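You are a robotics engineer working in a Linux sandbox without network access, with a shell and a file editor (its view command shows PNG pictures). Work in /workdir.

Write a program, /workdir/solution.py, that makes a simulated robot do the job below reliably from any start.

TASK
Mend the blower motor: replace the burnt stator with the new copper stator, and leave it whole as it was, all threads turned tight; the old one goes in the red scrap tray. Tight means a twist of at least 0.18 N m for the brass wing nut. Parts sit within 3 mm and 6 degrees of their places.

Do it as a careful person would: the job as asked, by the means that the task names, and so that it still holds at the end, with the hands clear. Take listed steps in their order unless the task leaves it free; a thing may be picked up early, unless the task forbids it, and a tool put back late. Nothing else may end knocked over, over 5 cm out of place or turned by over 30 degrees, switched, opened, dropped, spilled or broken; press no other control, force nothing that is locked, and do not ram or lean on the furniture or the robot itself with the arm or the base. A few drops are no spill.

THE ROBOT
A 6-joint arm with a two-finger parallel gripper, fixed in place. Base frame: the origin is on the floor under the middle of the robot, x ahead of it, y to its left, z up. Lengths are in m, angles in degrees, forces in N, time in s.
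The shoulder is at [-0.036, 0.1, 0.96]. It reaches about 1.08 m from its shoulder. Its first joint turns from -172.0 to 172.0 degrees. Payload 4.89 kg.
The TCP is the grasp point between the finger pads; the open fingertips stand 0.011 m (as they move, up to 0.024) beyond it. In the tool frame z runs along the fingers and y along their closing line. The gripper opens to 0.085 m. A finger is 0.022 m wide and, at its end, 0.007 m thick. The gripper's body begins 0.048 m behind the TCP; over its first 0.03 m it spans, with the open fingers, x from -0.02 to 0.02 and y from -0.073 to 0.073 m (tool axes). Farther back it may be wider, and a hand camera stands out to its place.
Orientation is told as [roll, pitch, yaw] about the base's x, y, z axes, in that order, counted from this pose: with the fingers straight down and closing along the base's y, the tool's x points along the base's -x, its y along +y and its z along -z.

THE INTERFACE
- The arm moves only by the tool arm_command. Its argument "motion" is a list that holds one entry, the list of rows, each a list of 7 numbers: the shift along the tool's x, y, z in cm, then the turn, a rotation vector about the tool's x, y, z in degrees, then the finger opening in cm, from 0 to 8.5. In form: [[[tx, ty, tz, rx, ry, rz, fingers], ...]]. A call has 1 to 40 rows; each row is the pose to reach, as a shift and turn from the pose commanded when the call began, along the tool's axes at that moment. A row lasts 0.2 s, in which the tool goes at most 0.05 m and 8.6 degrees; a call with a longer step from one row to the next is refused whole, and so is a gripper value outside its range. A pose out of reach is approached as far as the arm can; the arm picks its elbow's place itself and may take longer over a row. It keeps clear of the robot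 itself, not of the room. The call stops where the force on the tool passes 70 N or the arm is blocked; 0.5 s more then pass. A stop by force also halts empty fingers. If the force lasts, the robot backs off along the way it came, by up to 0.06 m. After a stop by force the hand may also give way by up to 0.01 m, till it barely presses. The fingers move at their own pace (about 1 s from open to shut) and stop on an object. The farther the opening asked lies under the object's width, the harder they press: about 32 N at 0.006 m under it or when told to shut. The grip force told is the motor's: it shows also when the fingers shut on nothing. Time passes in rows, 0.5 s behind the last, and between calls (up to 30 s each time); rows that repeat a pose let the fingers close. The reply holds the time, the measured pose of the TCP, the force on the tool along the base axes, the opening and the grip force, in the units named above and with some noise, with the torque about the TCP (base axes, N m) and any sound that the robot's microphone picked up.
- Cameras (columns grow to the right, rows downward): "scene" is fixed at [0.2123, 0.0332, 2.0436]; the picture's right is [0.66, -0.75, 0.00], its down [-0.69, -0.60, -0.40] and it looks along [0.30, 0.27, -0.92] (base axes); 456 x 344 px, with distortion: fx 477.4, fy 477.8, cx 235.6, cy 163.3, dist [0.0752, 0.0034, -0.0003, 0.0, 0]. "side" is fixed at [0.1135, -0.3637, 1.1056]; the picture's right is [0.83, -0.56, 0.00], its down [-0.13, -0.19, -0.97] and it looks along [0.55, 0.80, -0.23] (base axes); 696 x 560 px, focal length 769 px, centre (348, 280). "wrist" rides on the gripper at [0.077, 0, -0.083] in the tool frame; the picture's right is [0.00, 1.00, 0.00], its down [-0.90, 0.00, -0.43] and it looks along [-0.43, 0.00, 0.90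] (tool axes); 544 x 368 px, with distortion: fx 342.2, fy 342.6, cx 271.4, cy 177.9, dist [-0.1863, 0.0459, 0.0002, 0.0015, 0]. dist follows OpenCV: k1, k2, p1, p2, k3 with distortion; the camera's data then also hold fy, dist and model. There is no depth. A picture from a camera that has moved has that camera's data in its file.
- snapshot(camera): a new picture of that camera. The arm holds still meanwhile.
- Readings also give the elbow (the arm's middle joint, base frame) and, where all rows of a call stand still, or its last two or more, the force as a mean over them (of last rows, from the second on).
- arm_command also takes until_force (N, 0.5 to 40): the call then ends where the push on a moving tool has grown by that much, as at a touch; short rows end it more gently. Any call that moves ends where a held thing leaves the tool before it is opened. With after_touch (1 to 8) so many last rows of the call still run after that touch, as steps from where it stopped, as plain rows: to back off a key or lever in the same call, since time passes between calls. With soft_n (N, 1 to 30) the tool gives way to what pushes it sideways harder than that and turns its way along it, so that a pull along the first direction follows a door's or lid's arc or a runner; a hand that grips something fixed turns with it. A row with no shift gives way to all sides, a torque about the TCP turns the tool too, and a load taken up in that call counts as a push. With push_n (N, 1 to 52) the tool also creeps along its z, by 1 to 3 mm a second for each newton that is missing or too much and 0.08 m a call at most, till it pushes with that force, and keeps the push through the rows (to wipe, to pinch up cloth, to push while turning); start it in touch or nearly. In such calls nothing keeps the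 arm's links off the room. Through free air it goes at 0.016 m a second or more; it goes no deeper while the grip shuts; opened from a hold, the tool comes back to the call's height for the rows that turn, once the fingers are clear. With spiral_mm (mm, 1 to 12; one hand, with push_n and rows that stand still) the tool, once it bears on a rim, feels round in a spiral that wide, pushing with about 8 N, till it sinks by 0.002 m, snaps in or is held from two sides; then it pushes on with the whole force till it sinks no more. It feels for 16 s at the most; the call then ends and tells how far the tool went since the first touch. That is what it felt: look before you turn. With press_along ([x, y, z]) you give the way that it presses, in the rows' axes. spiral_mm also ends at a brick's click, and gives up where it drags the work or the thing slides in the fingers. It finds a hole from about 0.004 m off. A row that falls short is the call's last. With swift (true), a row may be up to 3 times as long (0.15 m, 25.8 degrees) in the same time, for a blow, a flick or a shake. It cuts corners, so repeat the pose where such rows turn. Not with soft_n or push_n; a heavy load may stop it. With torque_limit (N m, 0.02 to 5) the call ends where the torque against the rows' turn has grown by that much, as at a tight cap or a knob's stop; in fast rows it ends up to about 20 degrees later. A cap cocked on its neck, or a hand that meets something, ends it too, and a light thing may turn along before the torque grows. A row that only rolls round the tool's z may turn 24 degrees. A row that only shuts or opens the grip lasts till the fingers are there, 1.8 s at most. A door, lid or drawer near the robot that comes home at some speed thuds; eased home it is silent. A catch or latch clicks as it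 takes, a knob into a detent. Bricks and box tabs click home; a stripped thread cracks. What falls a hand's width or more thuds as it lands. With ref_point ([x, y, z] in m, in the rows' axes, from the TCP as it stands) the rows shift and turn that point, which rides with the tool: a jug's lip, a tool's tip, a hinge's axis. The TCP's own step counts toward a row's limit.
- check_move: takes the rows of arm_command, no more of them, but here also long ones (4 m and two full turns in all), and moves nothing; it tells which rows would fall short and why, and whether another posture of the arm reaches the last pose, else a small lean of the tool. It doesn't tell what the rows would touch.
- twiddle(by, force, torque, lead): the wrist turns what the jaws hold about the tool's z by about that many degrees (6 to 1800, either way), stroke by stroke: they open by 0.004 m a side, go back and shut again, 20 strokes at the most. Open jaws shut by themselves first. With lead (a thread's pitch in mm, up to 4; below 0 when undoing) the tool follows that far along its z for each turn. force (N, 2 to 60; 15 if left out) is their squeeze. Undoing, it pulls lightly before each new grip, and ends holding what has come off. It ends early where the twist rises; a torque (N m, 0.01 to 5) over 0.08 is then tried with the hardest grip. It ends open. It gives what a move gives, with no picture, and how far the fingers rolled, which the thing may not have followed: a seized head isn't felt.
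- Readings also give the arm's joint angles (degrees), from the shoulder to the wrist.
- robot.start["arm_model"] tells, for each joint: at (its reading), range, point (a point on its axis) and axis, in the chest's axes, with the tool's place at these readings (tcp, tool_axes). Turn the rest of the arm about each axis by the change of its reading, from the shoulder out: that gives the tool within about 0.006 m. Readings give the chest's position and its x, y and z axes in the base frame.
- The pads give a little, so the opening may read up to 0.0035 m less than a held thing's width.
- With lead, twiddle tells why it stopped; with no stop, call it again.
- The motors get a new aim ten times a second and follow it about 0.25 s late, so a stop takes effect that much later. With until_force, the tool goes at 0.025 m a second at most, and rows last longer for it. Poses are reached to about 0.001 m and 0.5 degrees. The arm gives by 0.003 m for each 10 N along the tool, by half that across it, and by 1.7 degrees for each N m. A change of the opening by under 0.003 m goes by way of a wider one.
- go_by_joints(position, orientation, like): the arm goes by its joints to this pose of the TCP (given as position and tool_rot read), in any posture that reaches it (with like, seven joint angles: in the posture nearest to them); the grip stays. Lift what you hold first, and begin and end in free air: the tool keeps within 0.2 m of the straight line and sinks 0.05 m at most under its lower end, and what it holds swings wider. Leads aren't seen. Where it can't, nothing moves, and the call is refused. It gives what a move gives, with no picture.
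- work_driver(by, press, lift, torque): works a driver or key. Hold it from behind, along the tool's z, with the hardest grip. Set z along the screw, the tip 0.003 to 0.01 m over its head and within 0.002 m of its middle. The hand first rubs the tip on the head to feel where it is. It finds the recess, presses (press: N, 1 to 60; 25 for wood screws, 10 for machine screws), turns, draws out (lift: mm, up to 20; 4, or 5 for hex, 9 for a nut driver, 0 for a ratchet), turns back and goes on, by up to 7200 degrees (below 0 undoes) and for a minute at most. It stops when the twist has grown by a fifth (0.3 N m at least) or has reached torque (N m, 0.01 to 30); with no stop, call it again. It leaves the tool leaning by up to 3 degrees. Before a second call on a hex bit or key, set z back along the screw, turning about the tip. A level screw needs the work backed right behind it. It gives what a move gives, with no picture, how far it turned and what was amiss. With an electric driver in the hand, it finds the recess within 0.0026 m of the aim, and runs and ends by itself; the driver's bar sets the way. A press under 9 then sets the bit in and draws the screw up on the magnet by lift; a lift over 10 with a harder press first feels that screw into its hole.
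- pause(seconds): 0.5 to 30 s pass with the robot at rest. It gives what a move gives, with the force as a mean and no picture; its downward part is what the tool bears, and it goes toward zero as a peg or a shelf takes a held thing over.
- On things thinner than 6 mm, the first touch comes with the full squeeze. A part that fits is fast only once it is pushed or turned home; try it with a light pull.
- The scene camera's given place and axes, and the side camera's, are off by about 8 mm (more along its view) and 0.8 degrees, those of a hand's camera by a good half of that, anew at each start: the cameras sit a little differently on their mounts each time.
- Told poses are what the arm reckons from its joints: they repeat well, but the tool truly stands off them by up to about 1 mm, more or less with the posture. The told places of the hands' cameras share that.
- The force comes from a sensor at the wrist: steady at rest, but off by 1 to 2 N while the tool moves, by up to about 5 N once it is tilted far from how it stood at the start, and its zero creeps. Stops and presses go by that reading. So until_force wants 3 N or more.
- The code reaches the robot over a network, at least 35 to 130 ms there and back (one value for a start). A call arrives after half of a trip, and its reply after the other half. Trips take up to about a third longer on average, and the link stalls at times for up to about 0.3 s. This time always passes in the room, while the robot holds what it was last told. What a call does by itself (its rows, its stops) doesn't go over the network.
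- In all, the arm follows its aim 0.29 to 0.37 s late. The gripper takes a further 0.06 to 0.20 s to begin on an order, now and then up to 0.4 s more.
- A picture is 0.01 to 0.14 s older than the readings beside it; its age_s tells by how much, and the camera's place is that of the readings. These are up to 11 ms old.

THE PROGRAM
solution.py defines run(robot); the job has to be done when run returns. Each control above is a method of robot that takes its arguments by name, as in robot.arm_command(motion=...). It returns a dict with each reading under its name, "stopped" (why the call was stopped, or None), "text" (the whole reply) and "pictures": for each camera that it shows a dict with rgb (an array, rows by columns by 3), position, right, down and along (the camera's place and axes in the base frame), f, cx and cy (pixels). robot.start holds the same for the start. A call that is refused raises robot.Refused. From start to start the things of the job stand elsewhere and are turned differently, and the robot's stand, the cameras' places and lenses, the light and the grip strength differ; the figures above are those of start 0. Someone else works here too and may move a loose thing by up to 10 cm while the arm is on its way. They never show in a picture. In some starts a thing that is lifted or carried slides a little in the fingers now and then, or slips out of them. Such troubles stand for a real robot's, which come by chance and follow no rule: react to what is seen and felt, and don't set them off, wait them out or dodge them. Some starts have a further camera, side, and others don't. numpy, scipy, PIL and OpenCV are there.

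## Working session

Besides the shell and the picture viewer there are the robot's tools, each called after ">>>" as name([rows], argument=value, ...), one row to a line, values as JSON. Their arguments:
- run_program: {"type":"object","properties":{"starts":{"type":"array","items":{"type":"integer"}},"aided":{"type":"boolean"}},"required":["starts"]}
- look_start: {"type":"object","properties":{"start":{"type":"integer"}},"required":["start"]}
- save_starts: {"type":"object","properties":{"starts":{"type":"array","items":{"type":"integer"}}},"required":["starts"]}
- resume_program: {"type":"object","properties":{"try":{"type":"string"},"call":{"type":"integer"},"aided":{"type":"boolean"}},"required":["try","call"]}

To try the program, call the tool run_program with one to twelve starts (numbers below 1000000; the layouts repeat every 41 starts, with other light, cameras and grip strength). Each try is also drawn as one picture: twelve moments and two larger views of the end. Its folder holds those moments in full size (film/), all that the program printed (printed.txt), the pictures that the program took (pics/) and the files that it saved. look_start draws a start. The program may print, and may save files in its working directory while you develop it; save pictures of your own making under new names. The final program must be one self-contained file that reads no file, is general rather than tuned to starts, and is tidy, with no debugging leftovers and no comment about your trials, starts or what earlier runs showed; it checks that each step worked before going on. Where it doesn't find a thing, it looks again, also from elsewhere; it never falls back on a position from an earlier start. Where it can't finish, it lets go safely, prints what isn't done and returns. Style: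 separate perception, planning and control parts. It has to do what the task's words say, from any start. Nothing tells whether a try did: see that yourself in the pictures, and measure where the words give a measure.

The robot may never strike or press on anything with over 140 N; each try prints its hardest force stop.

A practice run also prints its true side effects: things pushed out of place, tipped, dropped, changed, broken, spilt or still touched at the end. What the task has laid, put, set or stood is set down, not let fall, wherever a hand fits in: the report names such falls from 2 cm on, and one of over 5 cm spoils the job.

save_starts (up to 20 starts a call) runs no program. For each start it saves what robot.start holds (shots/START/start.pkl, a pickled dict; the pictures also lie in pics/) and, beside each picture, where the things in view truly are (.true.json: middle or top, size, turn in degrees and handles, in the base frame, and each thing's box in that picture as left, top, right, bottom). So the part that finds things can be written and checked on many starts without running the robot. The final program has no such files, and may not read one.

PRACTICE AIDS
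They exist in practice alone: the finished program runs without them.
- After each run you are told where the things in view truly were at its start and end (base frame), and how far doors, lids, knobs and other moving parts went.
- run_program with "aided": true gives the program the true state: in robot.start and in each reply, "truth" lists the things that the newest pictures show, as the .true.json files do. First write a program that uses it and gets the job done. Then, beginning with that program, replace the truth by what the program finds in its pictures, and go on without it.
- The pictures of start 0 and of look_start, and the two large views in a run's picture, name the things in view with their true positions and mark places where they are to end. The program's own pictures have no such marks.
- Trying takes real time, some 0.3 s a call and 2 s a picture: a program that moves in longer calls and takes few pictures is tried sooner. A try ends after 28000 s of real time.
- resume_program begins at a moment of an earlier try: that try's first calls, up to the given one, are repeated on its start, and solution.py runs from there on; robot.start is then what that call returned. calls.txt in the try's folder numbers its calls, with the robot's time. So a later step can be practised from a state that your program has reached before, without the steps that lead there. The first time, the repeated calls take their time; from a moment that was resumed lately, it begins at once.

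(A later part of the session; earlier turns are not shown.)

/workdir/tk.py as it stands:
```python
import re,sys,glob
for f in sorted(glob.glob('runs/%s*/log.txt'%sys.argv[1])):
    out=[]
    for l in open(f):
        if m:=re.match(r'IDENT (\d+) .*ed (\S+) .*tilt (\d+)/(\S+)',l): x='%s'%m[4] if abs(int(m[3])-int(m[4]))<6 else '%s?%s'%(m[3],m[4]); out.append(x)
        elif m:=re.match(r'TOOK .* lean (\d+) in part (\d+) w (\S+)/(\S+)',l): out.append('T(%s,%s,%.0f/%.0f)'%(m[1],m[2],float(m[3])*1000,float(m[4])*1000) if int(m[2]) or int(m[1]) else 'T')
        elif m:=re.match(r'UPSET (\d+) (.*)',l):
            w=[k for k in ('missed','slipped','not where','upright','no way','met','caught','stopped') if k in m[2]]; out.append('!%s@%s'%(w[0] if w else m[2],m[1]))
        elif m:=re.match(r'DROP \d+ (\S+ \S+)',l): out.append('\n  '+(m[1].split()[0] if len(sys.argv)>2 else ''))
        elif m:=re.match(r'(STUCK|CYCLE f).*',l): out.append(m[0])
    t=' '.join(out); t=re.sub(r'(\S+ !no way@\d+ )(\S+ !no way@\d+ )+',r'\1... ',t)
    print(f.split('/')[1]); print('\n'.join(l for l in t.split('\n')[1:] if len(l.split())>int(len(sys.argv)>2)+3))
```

>>> run_program(starts=[0,2,3,5,8,9,12,13,22,27], aided=true)

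```text
start 0: the program ran to its end; ended at 1457 s after 568 calls; force stops 0; side effects: motor shield on the floor; motor stator was dropped, not set down; motor shield was dropped, not set down; picture: runs/030_start0/film.png
truly, at the start (base frame, m): new copper stator middle [0.73, 0.301, 0.754], turned -39.0 degrees; motor rotor middle [0.68, 0.43, 0.818], turned -90.0 degrees; motor end shield middle [0.68, 0.43, 0.821], turned -90.0 degrees; brass wing nut middle [0.68, 0.477, 0.837], turned -90.0 degrees; brass wing nut middle [0.68, 0.383, 0.837], turned -90.0 degrees; burnt stator middle [0.68, 0.43, 0.797], turned -90.0 degrees; motor scrap top [0.59, 0.155, 0.739], turned -94.0 degrees
truly, at the end (base frame, m): new copper stator middle [0.534, 0.378, 0.754], turned -52.0 degrees; motor rotor middle [0.68, 0.43, 0.818], turned -90.0 degrees; white thrust collar middle [0.68, 0.43, 0.812], turned -90.0 degrees; motor end shield middle [0.806, 0.326, 0.019], turned -71.0 degrees; brass wing nut middle [0.749, 0.676, 0.741], turned -44.0 degrees; brass wing nut middle [0.513, 0.609, 0.741], turned -50.0 degrees; burnt stator middle [0.55, 0.71, 0.754], turned 42.0 degrees; motor scrap top [0.59, 0.155, 0.739], turned -94.0 degrees; rotor block middle [0.783, 0.599, 0.747], turned -85.0 degrees
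failed end shield the end shield cannot be found
calls 568 t 1456.6 cpu 357

start 2: the program ran to its end; ended at 1134 s after 504 calls; force stops 0; side effects: motor stator on the floor; picture: runs/030_start2/film.png
truly, at the start (base frame, m): new copper stator middle [0.596, 0.375, 0.754], turned -154.0 degrees; motor rotor middle [0.68, 0.53, 0.818], turned -90.0 degrees; motor end shield middle [0.68, 0.53, 0.821], turned -90.0 degrees; brass wing nut middle [0.68, 0.577, 0.837], turned -90.0 degrees; brass wing nut middle [0.68, 0.483, 0.837], turned -90.0 degrees; burnt stator middle [0.68, 0.53, 0.797], turned -90.0 degrees; motor scrap top [0.672, 0.239, 0.739], turned -89.0 degrees; red scrap tray middle [0.672, 0.239, 0.749], turned -89.0 degrees
truly, at the end (base frame, m): new copper stator middle [-3.235, 1.329, 0.037], turned 169.0 degrees; motor rotor middle [0.647, 0.511, 0.796], turned -45.0 degrees; white thrust collar middle [0.652, 0.514, 0.798], turned -43.0 degrees; motor end shield middle [0.521, 0.604, 0.755], turned 0.0 degrees; brass wing nut middle [0.665, 0.679, 0.743], turned 2.0 degrees; brass wing nut middle [0.517, 0.531, 0.743], turned -61.0 degrees; burnt stator middle [0.517, 0.435, 0.754], turned -135.0 degrees; motor scrap top [0.672, 0.239, 0.739], turned -89.0 degrees; red scrap tray middle [0.672, 0.239, 0.749], turned -89.0 degrees; rotor block middle [0.765, 0.695, 0.747], turned -90.0 degrees; blower motor leaflet middle [0.929, 0.533, 0.868], turned -88.0 degrees; green lead middle [0.58, 0.035, 0.738]; green plug middle [0.677, 0.061, 0.741], turned -90.0 degrees
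failed new stator the new stator cannot be found
calls 504 t 1133.7 cpu 119

start 3: the program ran to its end; ended at 1489 s after 614 calls; force stops 0; side effects: none; picture: runs/030_start3/film.png
truly, at the start (base frame, m): new copper stator middle [0.771, 0.366, 0.754], turned -65.0 degrees; motor rotor middle [0.73, 0.48, 0.818], turned -90.0 degrees; motor end shield middle [0.73, 0.48, 0.821], turned -90.0 degrees; brass wing nut middle [0.73, 0.527, 0.837], turned -90.0 degrees; brass wing nut middle [0.73, 0.433, 0.837], turned -90.0 degrees; burnt stator middle [0.73, 0.48, 0.797], turned -90.0 degrees; motor scrap top [0.695, 0.205, 0.739], turned -117.0 degrees
truly, at the end (base frame, m): new copper stator middle [0.771, 0.366, 0.754], turned -65.0 degrees; motor rotor middle [0.729, 0.48, 0.818], turned -88.0 degrees; motor end shield middle [0.707, 0.484, 0.845], turned -28.0 degrees; brass wing nut middle [0.718, 0.618, 0.743], turned 90.0 degrees; brass wing nut middle [0.577, 0.357, 0.743], turned -4.0 degrees; burnt stator middle [0.73, 0.48, 0.797], turned -90.0 degrees; motor scrap top [0.695, 0.205, 0.739], turned -117.0 degrees; green plug middle [0.727, 0.011, 0.741], turned -90.0 degrees; green plug middle [0.727, -0.041, 0.741], turned -90.0 degrees; red plug middle [0.727, -0.129, 0.741], turned -90.0 degrees; green lead middle [0.63, -0.015, 0.738]; red scrap tray middle [0.695, 0.205, 0.749], turned -117.0 degrees; red plug middle [0.727, -0.181, 0.741], turned -90.0 degrees; wiring chart middle [0.993, -0.23, 0.868], turned -90.0 degrees; red lead middle [0.629, -0.155, 0.738]
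failed end shield the same step goes wrong again and again
py", line 2193, in body
    repair.persist(*step)
    ~~~~~~~~~~~~~~^^^^^^^
  File "solution.py", line 2142, in _p
    def _p(s,title,step): log('STEP',title,'call',Spy.n,'t',Spy.last['time_s']); return _persist(s,title,step)
                                                                                        ~~~~~~~~^^^^^^^^^^^^^^
  File "solution.py", line 1880, in persist
    raise Stuck("the same step goes wrong again and again")
<run_path>.Stuck: the same step goes wrong again and again

calls 614 t 1489.2 cpu 357

start 5: the program ran to its end; ended at 1479 s after 549 calls; force stops 0; side effects: motor burnt on the floor; motor burnt was dropped, not set down; picture: runs/030_start5/film.png
truly, at the start (base frame, m): new copper stator middle [0.268, -0.771, 0.754], turned -176.0 degrees; motor rotor middle [0.38, -0.73, 0.818], turned 180.0 degrees; motor end shield middle [0.38, -0.73, 0.821], turned -180.0 degrees; brass wing nut middle [0.427, -0.73, 0.837], turned -180.0 degrees; brass wing nut middle [0.333, -0.73, 0.837], turned -180.0 degrees; burnt stator middle [0.38, -0.73, 0.797], turned -180.0 degrees; motor scrap top [0.14, -0.708, 0.739], turned -169.0 degrees
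truly, at the end (base frame, m): new copper stator middle [0.181, -0.57, 0.754], turned -112.0 degrees; motor rotor middle [0.38, -0.73, 0.818], turned 174.0 degrees; white thrust collar middle [0.38, -0.73, 0.812], turned 178.0 degrees; motor end shield middle [0.262, -0.838, 0.78], turned -28.0 degrees; brass wing nut middle [0.546, -0.735, 0.743], turned -171.0 degrees; brass wing nut middle [0.38, -0.606, 0.743], turned 115.0 degrees; burnt stator middle [1.282, 0.502, 0.019], turned 133.0 degrees; motor scrap top [0.14, -0.708, 0.739], turned -169.0 degrees; rotor block middle [0.545, -0.815, 0.747], turned -180.0 degrees
failed end shield the end shield cannot be found
failed old stator the old stator cannot be found
calls 549 t 1479.4 cpu 370

start 8: the program ran to its end; ended at 1353 s after 556 calls; force stops 0; side effects: motor stator on the floor; motor burnt on the floor; motor shield was dropped, not set down; motor stator was dropped, not set down; picture: runs/030_start8/film.png
truly, at the start (base frame, m): new copper stator middle [0.638, 0.517, 0.754], turned -153.0 degrees; motor rotor middle [0.68, 0.63, 0.818], turned -90.0 degrees; motor end shield middle [0.68, 0.63, 0.821], turned -90.0 degrees; brass wing nut middle [0.68, 0.677, 0.837], turned -90.0 degrees; brass wing nut middle [0.68, 0.583, 0.837], turned -90.0 degrees; burnt stator middle [0.68, 0.63, 0.797], turned -90.0 degrees; motor scrap top [0.605, 0.345, 0.739], turned -89.0 degrees
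truly, at the end (base frame, m): new copper stator middle [-1.04, 0.132, 0.019], turned 174.0 degrees; motor rotor middle [0.68, 0.63, 0.818], turned -69.0 degrees; white thrust collar middle [0.68, 0.63, 0.812], turned -79.0 degrees; motor end shield middle [0.493, 0.546, 0.755], turned -104.0 degrees; brass wing nut middle [0.574, 0.665, 0.741], turned 101.0 degrees; brass wing nut middle [0.616, 0.563, 0.742], turned -124.0 degrees; burnt stator middle [-0.097, 0.714, 0.019], turned 51.0 degrees; motor scrap top [0.605, 0.345, 0.739], turned -89.0 degrees; rotor block middle [0.765, 0.795, 0.747], turned -90.0 degrees; blower motor leaflet middle [0.941, 0.617, 0.868], turned -89.0 degrees
failed right nut the same step goes wrong again and again
failed new stator the new stator cannot be found
failed old stator the old stator cannot be found
calls 556 t 1353.0 cpu 192

start 9: the program ran to its end; ended at 1708 s after 636 calls; force stops 0; side effects: motor burnt on the floor; motor shield on the floor; picture: runs/030_start9/film.png
truly, at the start (base frame, m): new copper stator middle [0.776, 0.473, 0.754], turned -109.0 degrees; motor rotor middle [0.68, 0.48, 0.818], turned -90.0 degrees; motor end shield middle [0.68, 0.48, 0.821], turned -90.0 degrees; brass wing nut middle [0.68, 0.527, 0.837], turned -90.0 degrees; brass wing nut middle [0.68, 0.433, 0.837], turned -90.0 degrees; burnt stator middle [0.68, 0.48, 0.797], turned -90.0 degrees; motor scrap top [0.609, 0.188, 0.739], turned -84.0 degrees; green lead middle [0.58, -0.015, 0.738]; red lead middle [0.579, -0.155, 0.738]; green plug middle [0.677, -0.041, 0.741], turned -90.0 degrees; red plug middle [0.677, -0.129, 0.741], turned -90.0 degrees; green plug middle [0.677, 0.011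, 0.741], turned -90.0 degrees; red plug middle [0.677, -0.181, 0.741], turned -90.0 degrees; red scrap tray middle [0.609, 0.188, 0.749], turned -84.0 degrees
truly, at the end (base frame, m): new copper stator middle [0.542, 0.321, 0.754], turned 95.0 degrees; motor rotor middle [0.68, 0.48, 0.818], turned -75.0 degrees; white thrust collar middle [0.68, 0.479, 0.812], turned -79.0 degrees; motor end shield middle [0.793, 0.108, 0.019], turned 172.0 degrees; brass wing nut middle [0.672, 0.63, 0.743], turned -90.0 degrees; brass wing nut middle [0.572, 0.629, 0.741], turned -81.0 degrees; burnt stator middle [-0.439, 1.41, 0.036], turned 155.0 degrees; motor scrap top [0.616, 0.121, 0.739], turned -86.0 degrees; rotor block middle [0.765, 0.645, 0.747], turned -90.0 degrees
failed end shield the end shield cannot be found
failed old stator the old stator cannot be found
calls 636 t 1708.1 cpu 408

start 12: the program ran to its end; ended at 1412 s after 568 calls; force stops 0; side effects: motor shield on the floor; motor burnt was dropped, not set down; motor shield was dropped, not set down; picture: runs/030_start12/film.png
truly, at the start (base frame, m): new copper stator middle [0.598, 0.369, 0.754], turned 165.0 degrees; motor rotor middle [0.68, 0.48, 0.818], turned -90.0 degrees; motor end shield middle [0.68, 0.48, 0.821], turned -90.0 degrees; brass wing nut middle [0.68, 0.527, 0.837], turned -90.0 degrees; brass wing nut middle [0.68, 0.433, 0.837], turned -90.0 degrees; burnt stator middle [0.68, 0.48, 0.797], turned -90.0 degrees; motor scrap top [0.695, 0.19, 0.739], turned -81.0 degrees
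truly, at the end (base frame, m): new copper stator middle [0.546, 0.577, 0.754], turned 49.0 degrees; motor rotor middle [0.68, 0.48, 0.818], turned -89.0 degrees; white thrust collar middle [0.68, 0.479, 0.812], turned -87.0 degrees; motor end shield middle [0.237, 0.176, 0.02], turned 60.0 degrees; brass wing nut middle [0.668, 0.621, 0.743], turned -90.0 degrees; brass wing nut middle [0.557, 0.501, 0.743], turned -159.0 degrees; burnt stator middle [0.538, 0.741, 0.754], turned -174.0 degrees; motor scrap top [0.711, 0.174, 0.739], turned -68.0 degrees; rotor block middle [0.765, 0.645, 0.747], turned -90.0 degrees
failed end shield the end shield cannot be found
calls 568 t 1411.7 cpu 306

start 13: the program ran to its end; ended at 1570 s after 682 calls; force stops 0; side effects: motor burnt on the floor; motor burnt was dropped, not set down; picture: runs/030_start13/film.png
truly, at the start (base frame, m): new copper stator middle [0.859, 0.296, 0.754], turned 93.0 degrees; motor rotor middle [0.78, 0.43, 0.818], turned -90.0 degrees; motor end shield middle [0.78, 0.43, 0.821], turned -90.0 degrees; brass wing nut middle [0.78, 0.477, 0.837], turned -90.0 degrees; brass wing nut middle [0.78, 0.383, 0.837], turned -90.0 degrees; burnt stator middle [0.78, 0.43, 0.797], turned -90.0 degrees; motor scrap top [0.663, 0.24, 0.739], turned -75.0 degrees; red lead middle [0.679, -0.205, 0.738]; green lead middle [0.68, -0.065, 0.738]; red plug middle [0.777, -0.179, 0.741], turned -90.0 degrees; red plug middle [0.777, -0.231, 0.741], turned -90.0 degrees; green plug middle [0.777, -0.091, 0.741], turned -90.0 degrees; green plug middle [0.777, -0.039, 0.741], turned -90.0 degrees
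truly, at the end (base frame, m): new copper stator middle [0.778, 0.285, 0.754], turned -50.0 degrees; motor rotor middle [0.78, 0.43, 0.818], turned -77.0 degrees; white thrust collar middle [0.78, 0.43, 0.812], turned -75.0 degrees; motor end shield middle [0.648, 0.475, 0.755], turned 18.0 degrees; brass wing nut middle [0.757, 0.576, 0.743], turned 90.0 degrees; brass wing nut middle [0.57, 0.39, 0.743], turned 88.0 degrees; burnt stator middle [1.117, 1.527, 0.036], turned 85.0 degrees; motor scrap top [0.661, 0.235, 0.739], turned -73.0 degrees; green plug middle [0.777, -0.039, 0.741], turned -90.0 degrees; green plug middle [0.777, -0.091, 0.741], turned -90.0 degrees; red plug middle [0.777, -0.179, 0.741], turned -90.0 degrees; green lead middle [0.68, -0.065, 0.738]; wiring chart middle [1.043, -0.28, 0.868], turned -90.0 degrees; red lead middle [0.679, -0.205, 0.738]; red scrap tray middle [0.661, 0.235, 0.749], turned -73.0 degrees
failed old stator the same step goes wrong again and again
calls 682 t 1570.0 cpu 255

start 22: the program ran to its end; ended at 1487 s after 592 calls; force stops 0; side effects: motor shield on the floor; picture: runs/030_start22/film.png
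truly, at the start (base frame, m): new copper stator middle [0.695, 0.343, 0.754], turned -116.0 degrees; motor rotor middle [0.73, 0.48, 0.818], turned -90.0 degrees; motor end shield middle [0.73, 0.48, 0.821], turned -90.0 degrees; brass wing nut middle [0.73, 0.527, 0.837], turned -90.0 degrees; brass wing nut middle [0.73, 0.433, 0.837], turned -90.0 degrees; burnt stator middle [0.73, 0.48, 0.797], turned -90.0 degrees; motor scrap top [0.72, 0.187, 0.739], turned -85.0 degrees
truly, at the end (base frame, m): new copper stator middle [0.598, 0.478, 0.754], turned -69.0 degrees; motor rotor middle [0.73, 0.48, 0.818], turned -80.0 degrees; white thrust collar middle [0.731, 0.48, 0.812], turned -74.0 degrees; motor end shield middle [0.362, 0.539, 0.019], turned -94.0 degrees; brass wing nut middle [0.718, 0.618, 0.743], turned -91.0 degrees; brass wing nut middle [0.599, 0.579, 0.743], turned 127.0 degrees; burnt stator middle [0.588, 0.658, 0.754], turned 133.0 degrees; motor scrap top [0.727, 0.165, 0.739], turned -75.0 degrees; rotor block middle [0.815, 0.645, 0.747], turned -90.0 degrees; blower motor leaflet middle [0.966, 0.465, 0.868], turned -90.0 degrees
failed end shield the end shield cannot be found
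calls 592 t 1487.3 cpu 329

start 27: the program ran to its end; ended at 1413 s after 613 calls; force stops 0; side effects: motor burnt was dropped, not set down; motor shield was dropped, not set down; motor stator was dropped, not set down; picture: runs/030_start27/film.png
truly, at the start (base frame, m): new copper stator middle [0.645, 0.457, 0.754], turned 69.0 degrees; motor rotor middle [0.68, 0.58, 0.818], turned -90.0 degrees; motor end shield middle [0.68, 0.58, 0.821], turned -90.0 degrees; brass wing nut middle [0.68, 0.627, 0.837], turned -90.0 degrees; brass wing nut middle [0.68, 0.533, 0.837], turned -90.0 degrees; burnt stator middle [0.68, 0.58, 0.797], turned -90.0 degrees; motor scrap top [0.617, 0.283, 0.739], turned -88.0 degrees; red scrap tray middle [0.617, 0.283, 0.749], turned -88.0 degrees; green lead middle [0.58, 0.085, 0.738]
truly, at the end (base frame, m): new copper stator middle [0.538, 0.438, 0.754], turned 83.0 degrees; motor rotor middle [0.68, 0.58, 0.818], turned -85.0 degrees; white thrust collar middle [0.68, 0.58, 0.812], turned -97.0 degrees; motor end shield middle [0.548, 0.578, 0.755], turned 70.0 degrees; brass wing nut middle [0.607, 0.734, 0.743], turned -21.0 degrees; brass wing nut middle [0.663, 0.736, 0.741], turned 151.0 degrees; burnt stator middle [0.548, 0.698, 0.754], turned 1.0 degrees; motor scrap top [0.621, 0.262, 0.739], turned -75.0 degrees; rotor block middle [0.765, 0.745, 0.747], turned -90.0 degrees; blower motor leaflet middle [0.93, 0.566, 0.868], turned -89.0 degrees
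failed right nut the same step goes wrong again and again
calls 613 t 1413.3 cpu 257
```

```bash
cd /workdir; python3 tk.py 030 1 | sed -E 's/( [0-9]+\?(None|[0-9]+)){3,}/ ???/g; s/STUCK [0-9]+ //g; s/the same step goes wrong again and again/SAME/g; s/CYCLE failed.*//' | cut -c1-260
```

```text
030_start0
  right 90 T(15,74,30/30) 0 T 
  right 90 T(22,68,30/30) 0 T 
  right 0 T T 0 T 
  end ??? 32 152?32 32 T(11,28,80/80) 0 T 
  end 180 T(34,147,81/80) ??? 180 ??? the end shield cannot be found 
  new 0?180 T 0 T 
  old 0?180 T !slipped@539 0?180 T
030_start12
  right 90 T(0,90,9/16) 90 T(15,75,30/30) 0 T 
  right 90 90 T(15,77,30/30) 0 T 
  right 90 T(0,91,9/16) 90 T(15,75,30/30) 0 T T 0 T 
  end 167?0 0 ??? 0 ??? 0 ??? 0 113?0 0 172?0 0 159?0 90?0 0 the end shield cannot be found 
  new 10?142 38?142 T(38,0,73/73) T 
030_start13
  right 90 T(15,77,30/30) 0 T 
  right 87 T(0,86,16/19) 90 T(15,73,30/30) 0 T T 0 T 
  end 180 T(35,147,80/80) 93 !not where@292 93 T(58,35,81/80) 0 T 
  end ??? 45 ??? 45 45 T(8,40,22/22) 0 T 0 T 0 0 T 
  new ??? 15 T(14,0,73/73) 
  new 0?180 T 0 T 
  old ??? !missed@563 ??? !missed@583 0?90 !missed@597 0?90 !missed@611 0?90 !missed@627 11?90 !missed@641 ??? !missed@661 0?90 !missed@677 SAME 
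030_start2
  right 90 90 T(15,72,30/30) 0 T 
  right 90 T(15,73,30/30) 0 T 
  right 90 T(0,88,16/19) 90 T(15,73,30/30) 0 T T 0 T 
  end 180 T(34,147,80/80) 86?93 93 T(60,35,81/80) 0 T 0 T 0 0 T 
  new ??? the new stator cannot be found 
030_start22
  right 0 T 0 T 
  right 0 T T 0 T 
  end 180 T(35,147,80/80) 93 T(60,35,81/80) 0 T 
  end ??? the end shield cannot be found 
  new 0?180 0?180 T T T 
  old 54?125 T(13,45,73/73) !slipped@567 53?127 T(53,0,62/62)
030_start27
  right 121 !missed@147 121 !missed@161 90 !missed@175 90 !missed@189 90 !missed@203 90 !missed@219 90 !missed@233 90 !missed@247 SAME 
  end 0 ??? 0 ??? 0 ??? 0 T 
  end 180 T(33,147,80/80) 93 93 T(59,40,22/22) 0 T 
  end ??? 44 T(44,0,22/22) 0 T 0 0 T 
  new 33?0 0 T 0 T 0 T 
  old 52 T(11,45,73/73) 0 T 
030_start3
  right 0 0 T(8,8,29/30) 0 T 
  right 90 90 T(15,78,30/30) 0 T 
  right 121 T(38,82,30/30) 0 T T 0 T 
  end 117?22 80?22 22 T(22,0,22/22) 
  end 85?44 126?44 44 !not where@303 44 !not where@316 130?44 44 104?44 0?44 44 44 !not where@339 ??? 44 44 !not where@362 119?44 127?44 !not where@372 ??? 44 !not where@389 ??? 44 !not where@432 44 !not where@445 SAME 
030_start5
  right 90 T(15,76,30/30) 0 T 
  right 90 T(0,91,9/17) 90 T(15,75,30/30) 0 T T 0 T 
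  end ??? 60 60 ??? 60 ??? the end shield cannot be found 
  new 0?180 T !slipped@445 0 T 
  old ??? the old stator cannot be found 
030_start8
  right 90 T(15,76,30/30) 0 T 
  right 88 !no way@169 ... 88 !met@185 88 !no way@191 88 !missed@206 89 !no way@212 78?89 !missed@226 119?86 !not where@237 SAME 
  end 179 T(34,147,80/80) 89?177 177 T(33,147,81/80) 93 T(37,60,22/22) 0 T 
  end 35 T(35,0,22/22) 0 T 0 0 T 
  new the new stator cannot be found 
  old 36?144 37?144 T(17,45,73/73) !slipped@473 0 0 59?0 0 85?0 24?0 0 0 0 0 0 0 84?0 0 0 27?0 0 0 0 0 ??? 0 30?0 83?0 0 the old stator cannot be found 
030_start9
  right 0 T !slipped@162 0 T 
  right 121 T(38,84,30/30) 0 T T 0 T 
  end ??? 180 ??? 180 180 ??? the end shield cannot be found 
  new 0 !missed@397 0 T 
  new 0 T 0 0 T 
  old ??? !missed@537 ??? 90 ??? 90 ??? the old stator cannot be found 
```

```bash
cd /workdir; ls; wc -l src/*; cat build.sh
```

```text
__pycache__
build.sh
cal0.py
cal1.py
cfg.py
dbg.py
dev.py
drops.py
e1.py
e2.py
e3.py
e4.py
e5.py
e6.py
ed.py
ex1.py
ex10.py
ex11.py
ex2.py
ex3.py
ex4.py
ex5.py
ex6.py
ex7.py
ex8.py
ex9.py
exA.py
exB.py
exC.py
exD.py
exG.py
exH.py
exS.py
geo.py
lib0.py
pics
pk.py
reach.py
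runs
sheet.py
shots
solution.py
src
src_bak1
src_bak2
src_bak3
src_bak4
st0.py
start0
t1.py
t10.py
t11.py
t12.py
t13.py
t14.py
t15.py
t16.py
t17.py
t18.py
t19.py
t2.py
t20.py
t21.py
t22.py
t23.py
t24.py
t25.py
t26.py
t27.py
t28.py
t29.py
t3.py
t30.py
t31.py
t32.py
t33.py
t34.py
t35.py
t36.py
t37.py
t38.py
t39.py
t4.py
t5.py
t6.py
t7.py
t8.py
t9.py
tab.py
tk.py
v
  373 src/p1_shapes.py
  481 src/p2_perception.py
  472 src/p3_planning.py
  511 src/p4_control.py
  231 src/p5_job.py
 2068 total
#!/bin/sh
cd /workdir; cat src/p[0-9]_*.py "$@" > solution.py; python3 -m py_compile solution.py && wc -l solution.py
```

```bash
cd /workdir; cat src/p1*
```

```text
"""Mends the blower motor: nuts and end shield off, stators swapped, shield on, nuts tight.

The file has five parts: shapes, perception, planning, control and the job.
Lengths are in metres, angles in degrees, forces in newtons.
"""
import itertools
import math
from contextlib import suppress
from dataclasses import dataclass, replace
from functools import lru_cache, partial
from operator import attrgetter, itemgetter

import cv2
import numpy as np
from scipy.ndimage import uniform_filter1d
from scipy.optimize import least_squares
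from scipy.spatial.transform import Rotation

# ======================================================================================
# Shapes: poses, solids, and the dimensions of the motor's parts and of the hand
# ======================================================================================

X, Y, Z = np.eye(3)


def unit(vectors):
    return vectors / np.maximum(np.linalg.norm(vectors, axis=-1, keepdims=True), 1e-12)


def apart(first, second):
    """The level distance between points."""
    return np.linalg.norm((first - second)[..., :2], axis=-1)


def wrap(angle, period=360.0):
    return (angle + period / 2) % period - period / 2


def heading(vector):
    return math.degrees(math.atan2(vector[1], vector[0]))


def towards(angle):
    return np.array([math.cos(math.radians(angle)), math.sin(math.radians(angle)), 0.0])


def turn(vector):
    """The matrix of a rotation vector given in degrees."""
    return cv2.Rodrigues(np.radians(np.asarray(vector, float)))[0]


def turn_vector(matrix):
    return Rotation.from_matrix(matrix).as_rotvec(degrees=True)


def swing(start, end):
    """The rotation vector of the shortest turn from one direction to another."""
    axis = np.cross(start, end)
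    return unit(axis) * math.degrees(math.atan2(np.linalg.norm(axis), start @ end))


class Pose:
    def __init__(self, p=(0, 0, 0), R=np.eye(3)):
        self.p, self.R = np.array(p, float), np.array(R, float)

    @staticmethod
    def standing(p, yaw):
        return Pose(p, turn(yaw * Z))

    def __matmul__(self, other):
        if isinstance(other, Pose):
            return Pose(self @ other.p, self.R @ other.R)
        return np.asarray(other) @ self.R.T + self.p

    def local(self, points):
        return (points - self.p) @ self.R

    def shifted(self, shift):
        return Pose(self.p + shift, self.R)

    def raised(self, height):
        return self.shifted(height * Z)

    def backed(self, distance):
        return self.shifted(-distance * self.axis)

    def turned(self, vector):
        return Pose(self.p, turn(vector) @ self.R)

    @property
    def inverse(self):
        return Pose(-self.p @ self.R, self.R.T)

    @property
    def axis(self):
        return self.R[:, 2]

    @property
    def tilt(self):
        return math.degrees(math.acos(np.clip(self.R[2, 2], -1, 1)))

    @property
    def yaw(self):
        return heading(self.R[:, 0])


def angle_between(first, second):
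    return np.linalg.norm(turn_vector(first.R.T @ second.R))


def circle(radius, z, centre=(0, 0), step=0.002):
    """Points on a level circle, with their tangents."""
    angles = np.linspace(0, 2 * np.pi, int(np.clip(2 * np.pi * radius / step, 12, 72)), False)
    cos, sin, zero = np.cos(angles), np.sin(angles), 0 * angles
    return np.c_[centre[0] + radius * cos, centre[1] + radius * sin, zero + z, -sin, cos, zero]


def segment(start, end, step=0.0015):
    """Points along a line, with their tangents."""
    count = int(np.clip(np.linalg.norm(end - start) / step, 2, 16))
    points = start + np.outer((np.arange(count) + 0.5) / count, end - start)
    return np.c_[points, np.tile(unit(end - start), (count, 1))]


class Drum:
    """An upright cylinder, hollow if it has a bore; with bevelled ends it looks shorter."""

    def __init__(self, radius, low, high, bore=0.0, centre=(0, 0), bevel=0.0):
        self.radius, self.low, self.high, self.bore = radius, low, high, bore
        self.centre = np.array(centre, float)
        self.rims = low + bevel, high - bevel
        self.edges = np.vstack([circle(r, z, centre) for r in (radius, bore) if r for z in self.rims])
        self.corners = np.vstack([circle(radius - bevel, z, centre) for z in (low, high)])[:, :3]

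    def distance(self, points):
        r = np.hypot(points[..., 0] - self.centre[0], points[..., 1] - self.centre[1])
        side = np.maximum(r - self.radius, self.bore - r) if self.bore else r - self.radius
        return np.maximum(side, np.maximum(self.low - points[..., 2], points[..., 2] - self.high))

    def hit(self, eye, rays):
        """How far each ray goes before it meets the solid."""
        offset = eye[:2] - self.centre
        a = rays[:, 0] ** 2 + rays[:, 1] ** 2 + 1e-12
        b = rays[:, :2] @ offset / a

        def within(radius):
            square = b * b - (offset @ offset - radius ** 2) / a
            half = np.where(square > 0, np.sqrt(abs(square)), -1.0)
            return -b - half, -b + half

        low, high = ((z - eye[2]) / (rays[:, 2] + 1e-12) for z in self.rims)
        enter, leave = within(self.radius)
        enter = np.maximum(enter, np.minimum(low, high))
        leave = np.minimum(leave, np.maximum(low, high))
        if self.bore:
            into, out = within(self.bore)
            enter = np.where((into < enter) & (enter < out), out, enter)
        return np.where((0 < enter) & (enter < leave), enter, np.inf)

    def outline(self, eye):
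        offset = eye[:2] - self.centre
        if np.linalg.norm(offset) <= self.radius:
            return self.edges
        spread = math.degrees(math.acos(self.radius / np.linalg.norm(offset)))
        feet = [np.r_[self.centre, 0] + self.radius * towards(heading(offset) + side * spread)
                for side in (-1, 1)]
        return np.vstack([self.edges] + [segment(*(foot + z * Z for z in self.rims)) for foot in feet])


class Slab:
    """A convex polygon in the plane of two axes, extruded along the third."""

    def __init__(self, polygon, first, second, low, high):
        normal = np.abs(np.cross(first, second))
        base = np.array(polygon) @ np.array([first, second])
        following = np.roll(base, -1, axis=0)
        self.corners = np.vstack([base + low * normal, base + high * normal])
        outward = unit(np.cross(following - base, normal))
        outward *= np.sign(np.sum(outward * (base - base.mean(axis=0)), axis=1))[:, None]
        self.normals = np.vstack([outward, -normal, normal])
        self.offsets = np.r_[np.sum(outward * base, axis=1), -low, high]
        self.edges = np.vstack(
            [segment(a + level * normal, b + level * normal)
             for a, b in zip(base, following) for level in (low, high)]
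            + [segment(a + low * normal, a + high * normal) for a in base])

    def distance(self, points):
        return (points @ self.normals.T - self.offsets).max(axis=-1)

    def hit(self, eye, rays):
        slopes = self.normals @ rays.T + 1e-12
        lengths = (self.offsets - self.normals @ eye)[:, None] / slopes
        enter = np.where(slopes < 0, lengths, -np.inf).max(axis=0)
        leave = np.where(slopes > 0, lengths, np.inf).min(axis=0)
        return np.where((0 < enter) & (enter < leave), enter, np.inf)

    def outline(self, eye):
        return self.edges


def box(xs, ys, zs):
    return Slab([(xs[0], ys[0]), (xs[1], ys[0]), (xs[1], ys[1]), (xs[0], ys[1])], X, Y, *zs)


class Shape:
    """Solids in one frame; if it has marks, these are the lines it is recognised by."""

    def __init__(self, solids, marks=()):
        self.solids, self.marks = list(solids), list(marks)
        self.corners = np.vstack([solid.corners for solid in self.solids])
        self.middle = (self.corners.min(axis=0) + self.corners.max(axis=0)) / 2
        self.radius = np.linalg.norm(self.corners - self.middle, axis=1).max()

    def distance(self, points):
        return np.min([solid.distance(points) for solid in self.solids], axis=0)

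    def outline(self, eye):
        return np.vstack(self.marks or [solid.outline(eye) for solid in self.solids])


@dataclass
class Body:
    """A shape at a pose."""
    shape: Shape
    pose: Pose

    @property
    def middle(self):
        return self.pose @ self.shape.middle

    @property
    def bottom(self):
        return (self.pose @ self.shape.corners)[:, 2].min()

    @property
    def top(self):
        return (self.pose @ self.shape.corners)[:, 2].max()

    def distance(self, points):
        return self.shape.distance(self.pose.local(points))

    def moved(self, shift, vector):
        """Its pose after a shift and a turn about its middle."""
        pose = self.pose.turned(vector)
        return pose.shifted(self.middle + shift - pose @ self.shape.middle)

    def hits(self, eye, rays):
        """How far each ray goes before it meets each of the solids."""
        eye, rays = self.pose.local(eye), rays @ self.pose.R
        return np.array([solid.hit(eye, rays) for solid in self.shape.solids])


# The motor's frame has its origin on the bench under the shaft, and x along the two studs.
PLATE_TOP = 0.008
HOUSING_TOP = 0.0595
STATOR_SEAT = 0.043
SHIELD_SEAT = 0.067
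NUT_SEAT = 0.094
STUD_TOP = 0.106
SHAFT_TOP = 0.134
STUD_SPACING = 0.047
THREAD_LENGTH = 0.0048
THREAD_PITCH = 0.0008
SIDES = (1, -1)

# The frame of a loose part has its origin in the middle of its underside.
NUT_HUB = 0.009
NUT_HEIGHT = 0.017
WING_ENDS = np.array([(side * 0.015, 0, 0.015) for side in SIDES])
WING_THICKNESS = 0.0032
SHIELD_WIDTH = 0.0804
LUG = 0.009
LUG_UNDERSIDE = 0.021
SHIELD_FACE = 0.027
SHIELD_HEIGHT = 0.039
BOSS_WIDTH = 0.022
VENT_RADIUS = 0.004
VENTS = np.array([0.025 * towards(22.5 + 45 * k) + SHIELD_FACE * Z for k in range(8)])
CORE_TOP = 0.030
CORE_WIDTH = 0.073
COIL_WIDTH = 0.062
STATOR_HEIGHT = 0.038
TRAY_HALF = 0.0625
TRAY_FLOOR = 0.004
TRAY_RIM = 0.028


def lug_marks(side, z):
    """The hole and the two long edges of one of the shield's lugs."""
    return [circle(0.003, z, (side * STUD_SPACING, 0))] + [
        segment(np.array([side * 0.041, y, z]), np.array([side * 0.053, y, z])) for y in (-LUG, LUG)]


WING = [(0.005, 0.001), (0.0128, 0.0048), (0.015, 0.015), (0.0105, 0.017), (0.005, 0.008)]
NUT = Shape([Drum(0.0065, 0, NUT_HUB, bore=0.0027)]
            + [Slab(WING, side * X, Z, -WING_THICKNESS / 2, WING_THICKNESS / 2) for side in SIDES])
SHIELD = Shape([Drum(SHIELD_WIDTH / 2, 0, LUG_UNDERSIDE, bore=0.037),
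                Drum(SHIELD_WIDTH / 2, LUG_UNDERSIDE, SHIELD_FACE),
                Drum(BOSS_WIDTH / 2, 0.017, SHIELD_HEIGHT),
                box((-0.057, 0.057), (-LUG, LUG), (LUG_UNDERSIDE, SHIELD_FACE))],
               [circle(VENT_RADIUS, SHIELD_FACE, vent, 0.001) for vent in VENTS]
               + [circle(SHIELD_WIDTH / 2, z) for z in (0, SHIELD_FACE)] + [circle(0.0325, 0.008)]
               + [circle(BOSS_WIDTH / 2, z) for z in (0.017, SHIELD_HEIGHT)]
               + [mark for side in SIDES for z in (LUG_UNDERSIDE, SHIELD_FACE)
                  for mark in lug_marks(side, z)])
STATOR = Shape([Drum(CORE_WIDTH / 2, STATOR_HEIGHT - CORE_TOP, CORE_TOP, bore=0.022, bevel=0.001),
                Drum(COIL_WIDTH / 2, 0, STATOR_HEIGHT, bore=0.024, bevel=0.0035)])
TRAY = Shape([box((-TRAY_HALF, TRAY_HALF), (-TRAY_HALF, TRAY_HALF), (0, TRAY_FLOOR))]
             + [Slab([(0.06, -TRAY_HALF), (TRAY_HALF, -TRAY_HALF), (TRAY_HALF, TRAY_HALF),
                      (0.06, TRAY_HALF)], side * a, b, 0, TRAY_RIM)
                for side in SIDES for a, b in ((X, Y), (Y, X))])
SCREWS = np.array([(0.07 * a, 0.05 * b, 0.0092) for a in SIDES for b in SIDES])
BASE = Shape([box((-0.0795, 0.0795), (-0.0595, 0.0595), (0, PLATE_TOP)),
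              Drum(0.044, PLATE_TOP, 0.028), Drum(0.0402, 0.028, HOUSING_TOP),
              Drum(0.0215, HOUSING_TOP, 0.072), Drum(0.0075, 0.072, 0.083),
              Drum(0.004, 0.072, SHAFT_TOP), box((-0.055, 0.055), (-0.008, 0.008), (0.032, 0.042))]
             + [Drum(0.0025, 0.042, STUD_TOP, centre=(side * STUD_SPACING, 0)) for side in SIDES],
             [circle(0.0042, screw[2], screw, 0.001) for screw in SCREWS])
CLOSED_MOTOR = Shape(
    BASE.solids + [Drum(0.0402, HOUSING_TOP, NUT_SEAT), Drum(0.0115, NUT_SEAT, 0.1065)]
    + [box((side * 0.032, side * 0.062), (-0.008, 0.008), (0.088, 0.111)) for side in SIDES],
    BASE.marks + [circle(VENT_RADIUS, NUT_SEAT, vent, 0.001) for vent in VENTS]
    + [circle(0.0402, NUT_SEAT)])


@dataclass(frozen=True)
class Kind:
    """How a loose thing looks, and how it may lie: tilted, and spun about its own axis."""
    shape: Shape
    tone: str
    tinted: tuple
    period: float
    least_edges: float
    tilts: tuple = ()
    spins: tuple = (0,)


WING_NUT = Kind(NUT, "brass", (0, 1, 2), 180, 0.35, (30, 60, 90, 121, 150), (0, 90))
END_SHIELD = Kind(SHIELD, "steel", (0, 1, 2, 3), 180, 0.42, (20, 45, 70, 90, 120, 155, 180),
                  (0, 45, 90, 135))
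NEW_STATOR = Kind(STATOR, "copper", (1,), 0, 0.3, (12, 25, 45, 70, 90))
OLD_STATOR = Kind(STATOR, "burnt", (0, 1), 0, 0.25, (12, 25, 45, 70, 90))
SCRAP_TRAY = Kind(TRAY, "red", (0, 1, 2, 3, 4), 90, 0.2)
NUTS = {"right nut": 1, "left nut": -1}
KINDS = {"right nut": WING_NUT, "left nut": WING_NUT, "end shield": END_SHIELD,
         "old stator": OLD_STATOR, "new stator": NEW_STATOR, "tray": SCRAP_TRAY}

FINGER_HALF = 0.011
PALM = 0.048
WIDEST = 0.085


def fingertip(opening):
    """How far the fingertips stand beyond the TCP: they swing forward as they close."""
    return math.sqrt(0.0575 ** 2 - (0.037 - (WIDEST - opening) / 2) ** 2) - 0.033


@lru_cache(maxsize=None)
def hand_shape(opening):
    """Fingers, linkage, body and camera, in the tool frame."""
    inner, tip = opening / 2, fingertip(opening)
    pad = [(inner, tip), (inner + 0.007, tip), (inner + 0.008, tip - 0.038), (inner, tip - 0.038)]
    back = [(inner + 0.007, tip - 0.012), (inner + 0.014, tip - 0.018),
            (inner + 0.018, tip - 0.04), (inner + 0.007, tip - 0.04)]
    link = [(inner + 0.002, tip - 0.038), (inner + 0.026, tip - 0.038),
            (0.064 + opening / 9, -0.066), (0.06, -0.095), (0.008, -0.095), (0.008, -0.075)]
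    solids = [Slab(polygon, side * Y, Z, -half, half) for side in SIDES
              for polygon, half in ((pad, FINGER_HALF), (back, FINGER_HALF), (link, 0.02))]
    return Shape(solids + [box((-0.02, 0.02), (-0.03, 0.03), (-0.08, -PALM)),
                           Drum(0.042, -0.2, -0.075),
                           box((-0.062, -0.03), (-0.02, 0.02), (-0.115, -0.075)),
                           box((0.04, 0.105), (-0.024, 0.024), (-0.12, -0.09)),
                           box((0.06, 0.1), (-0.024, 0.024), (-0.1, -0.074))])
```

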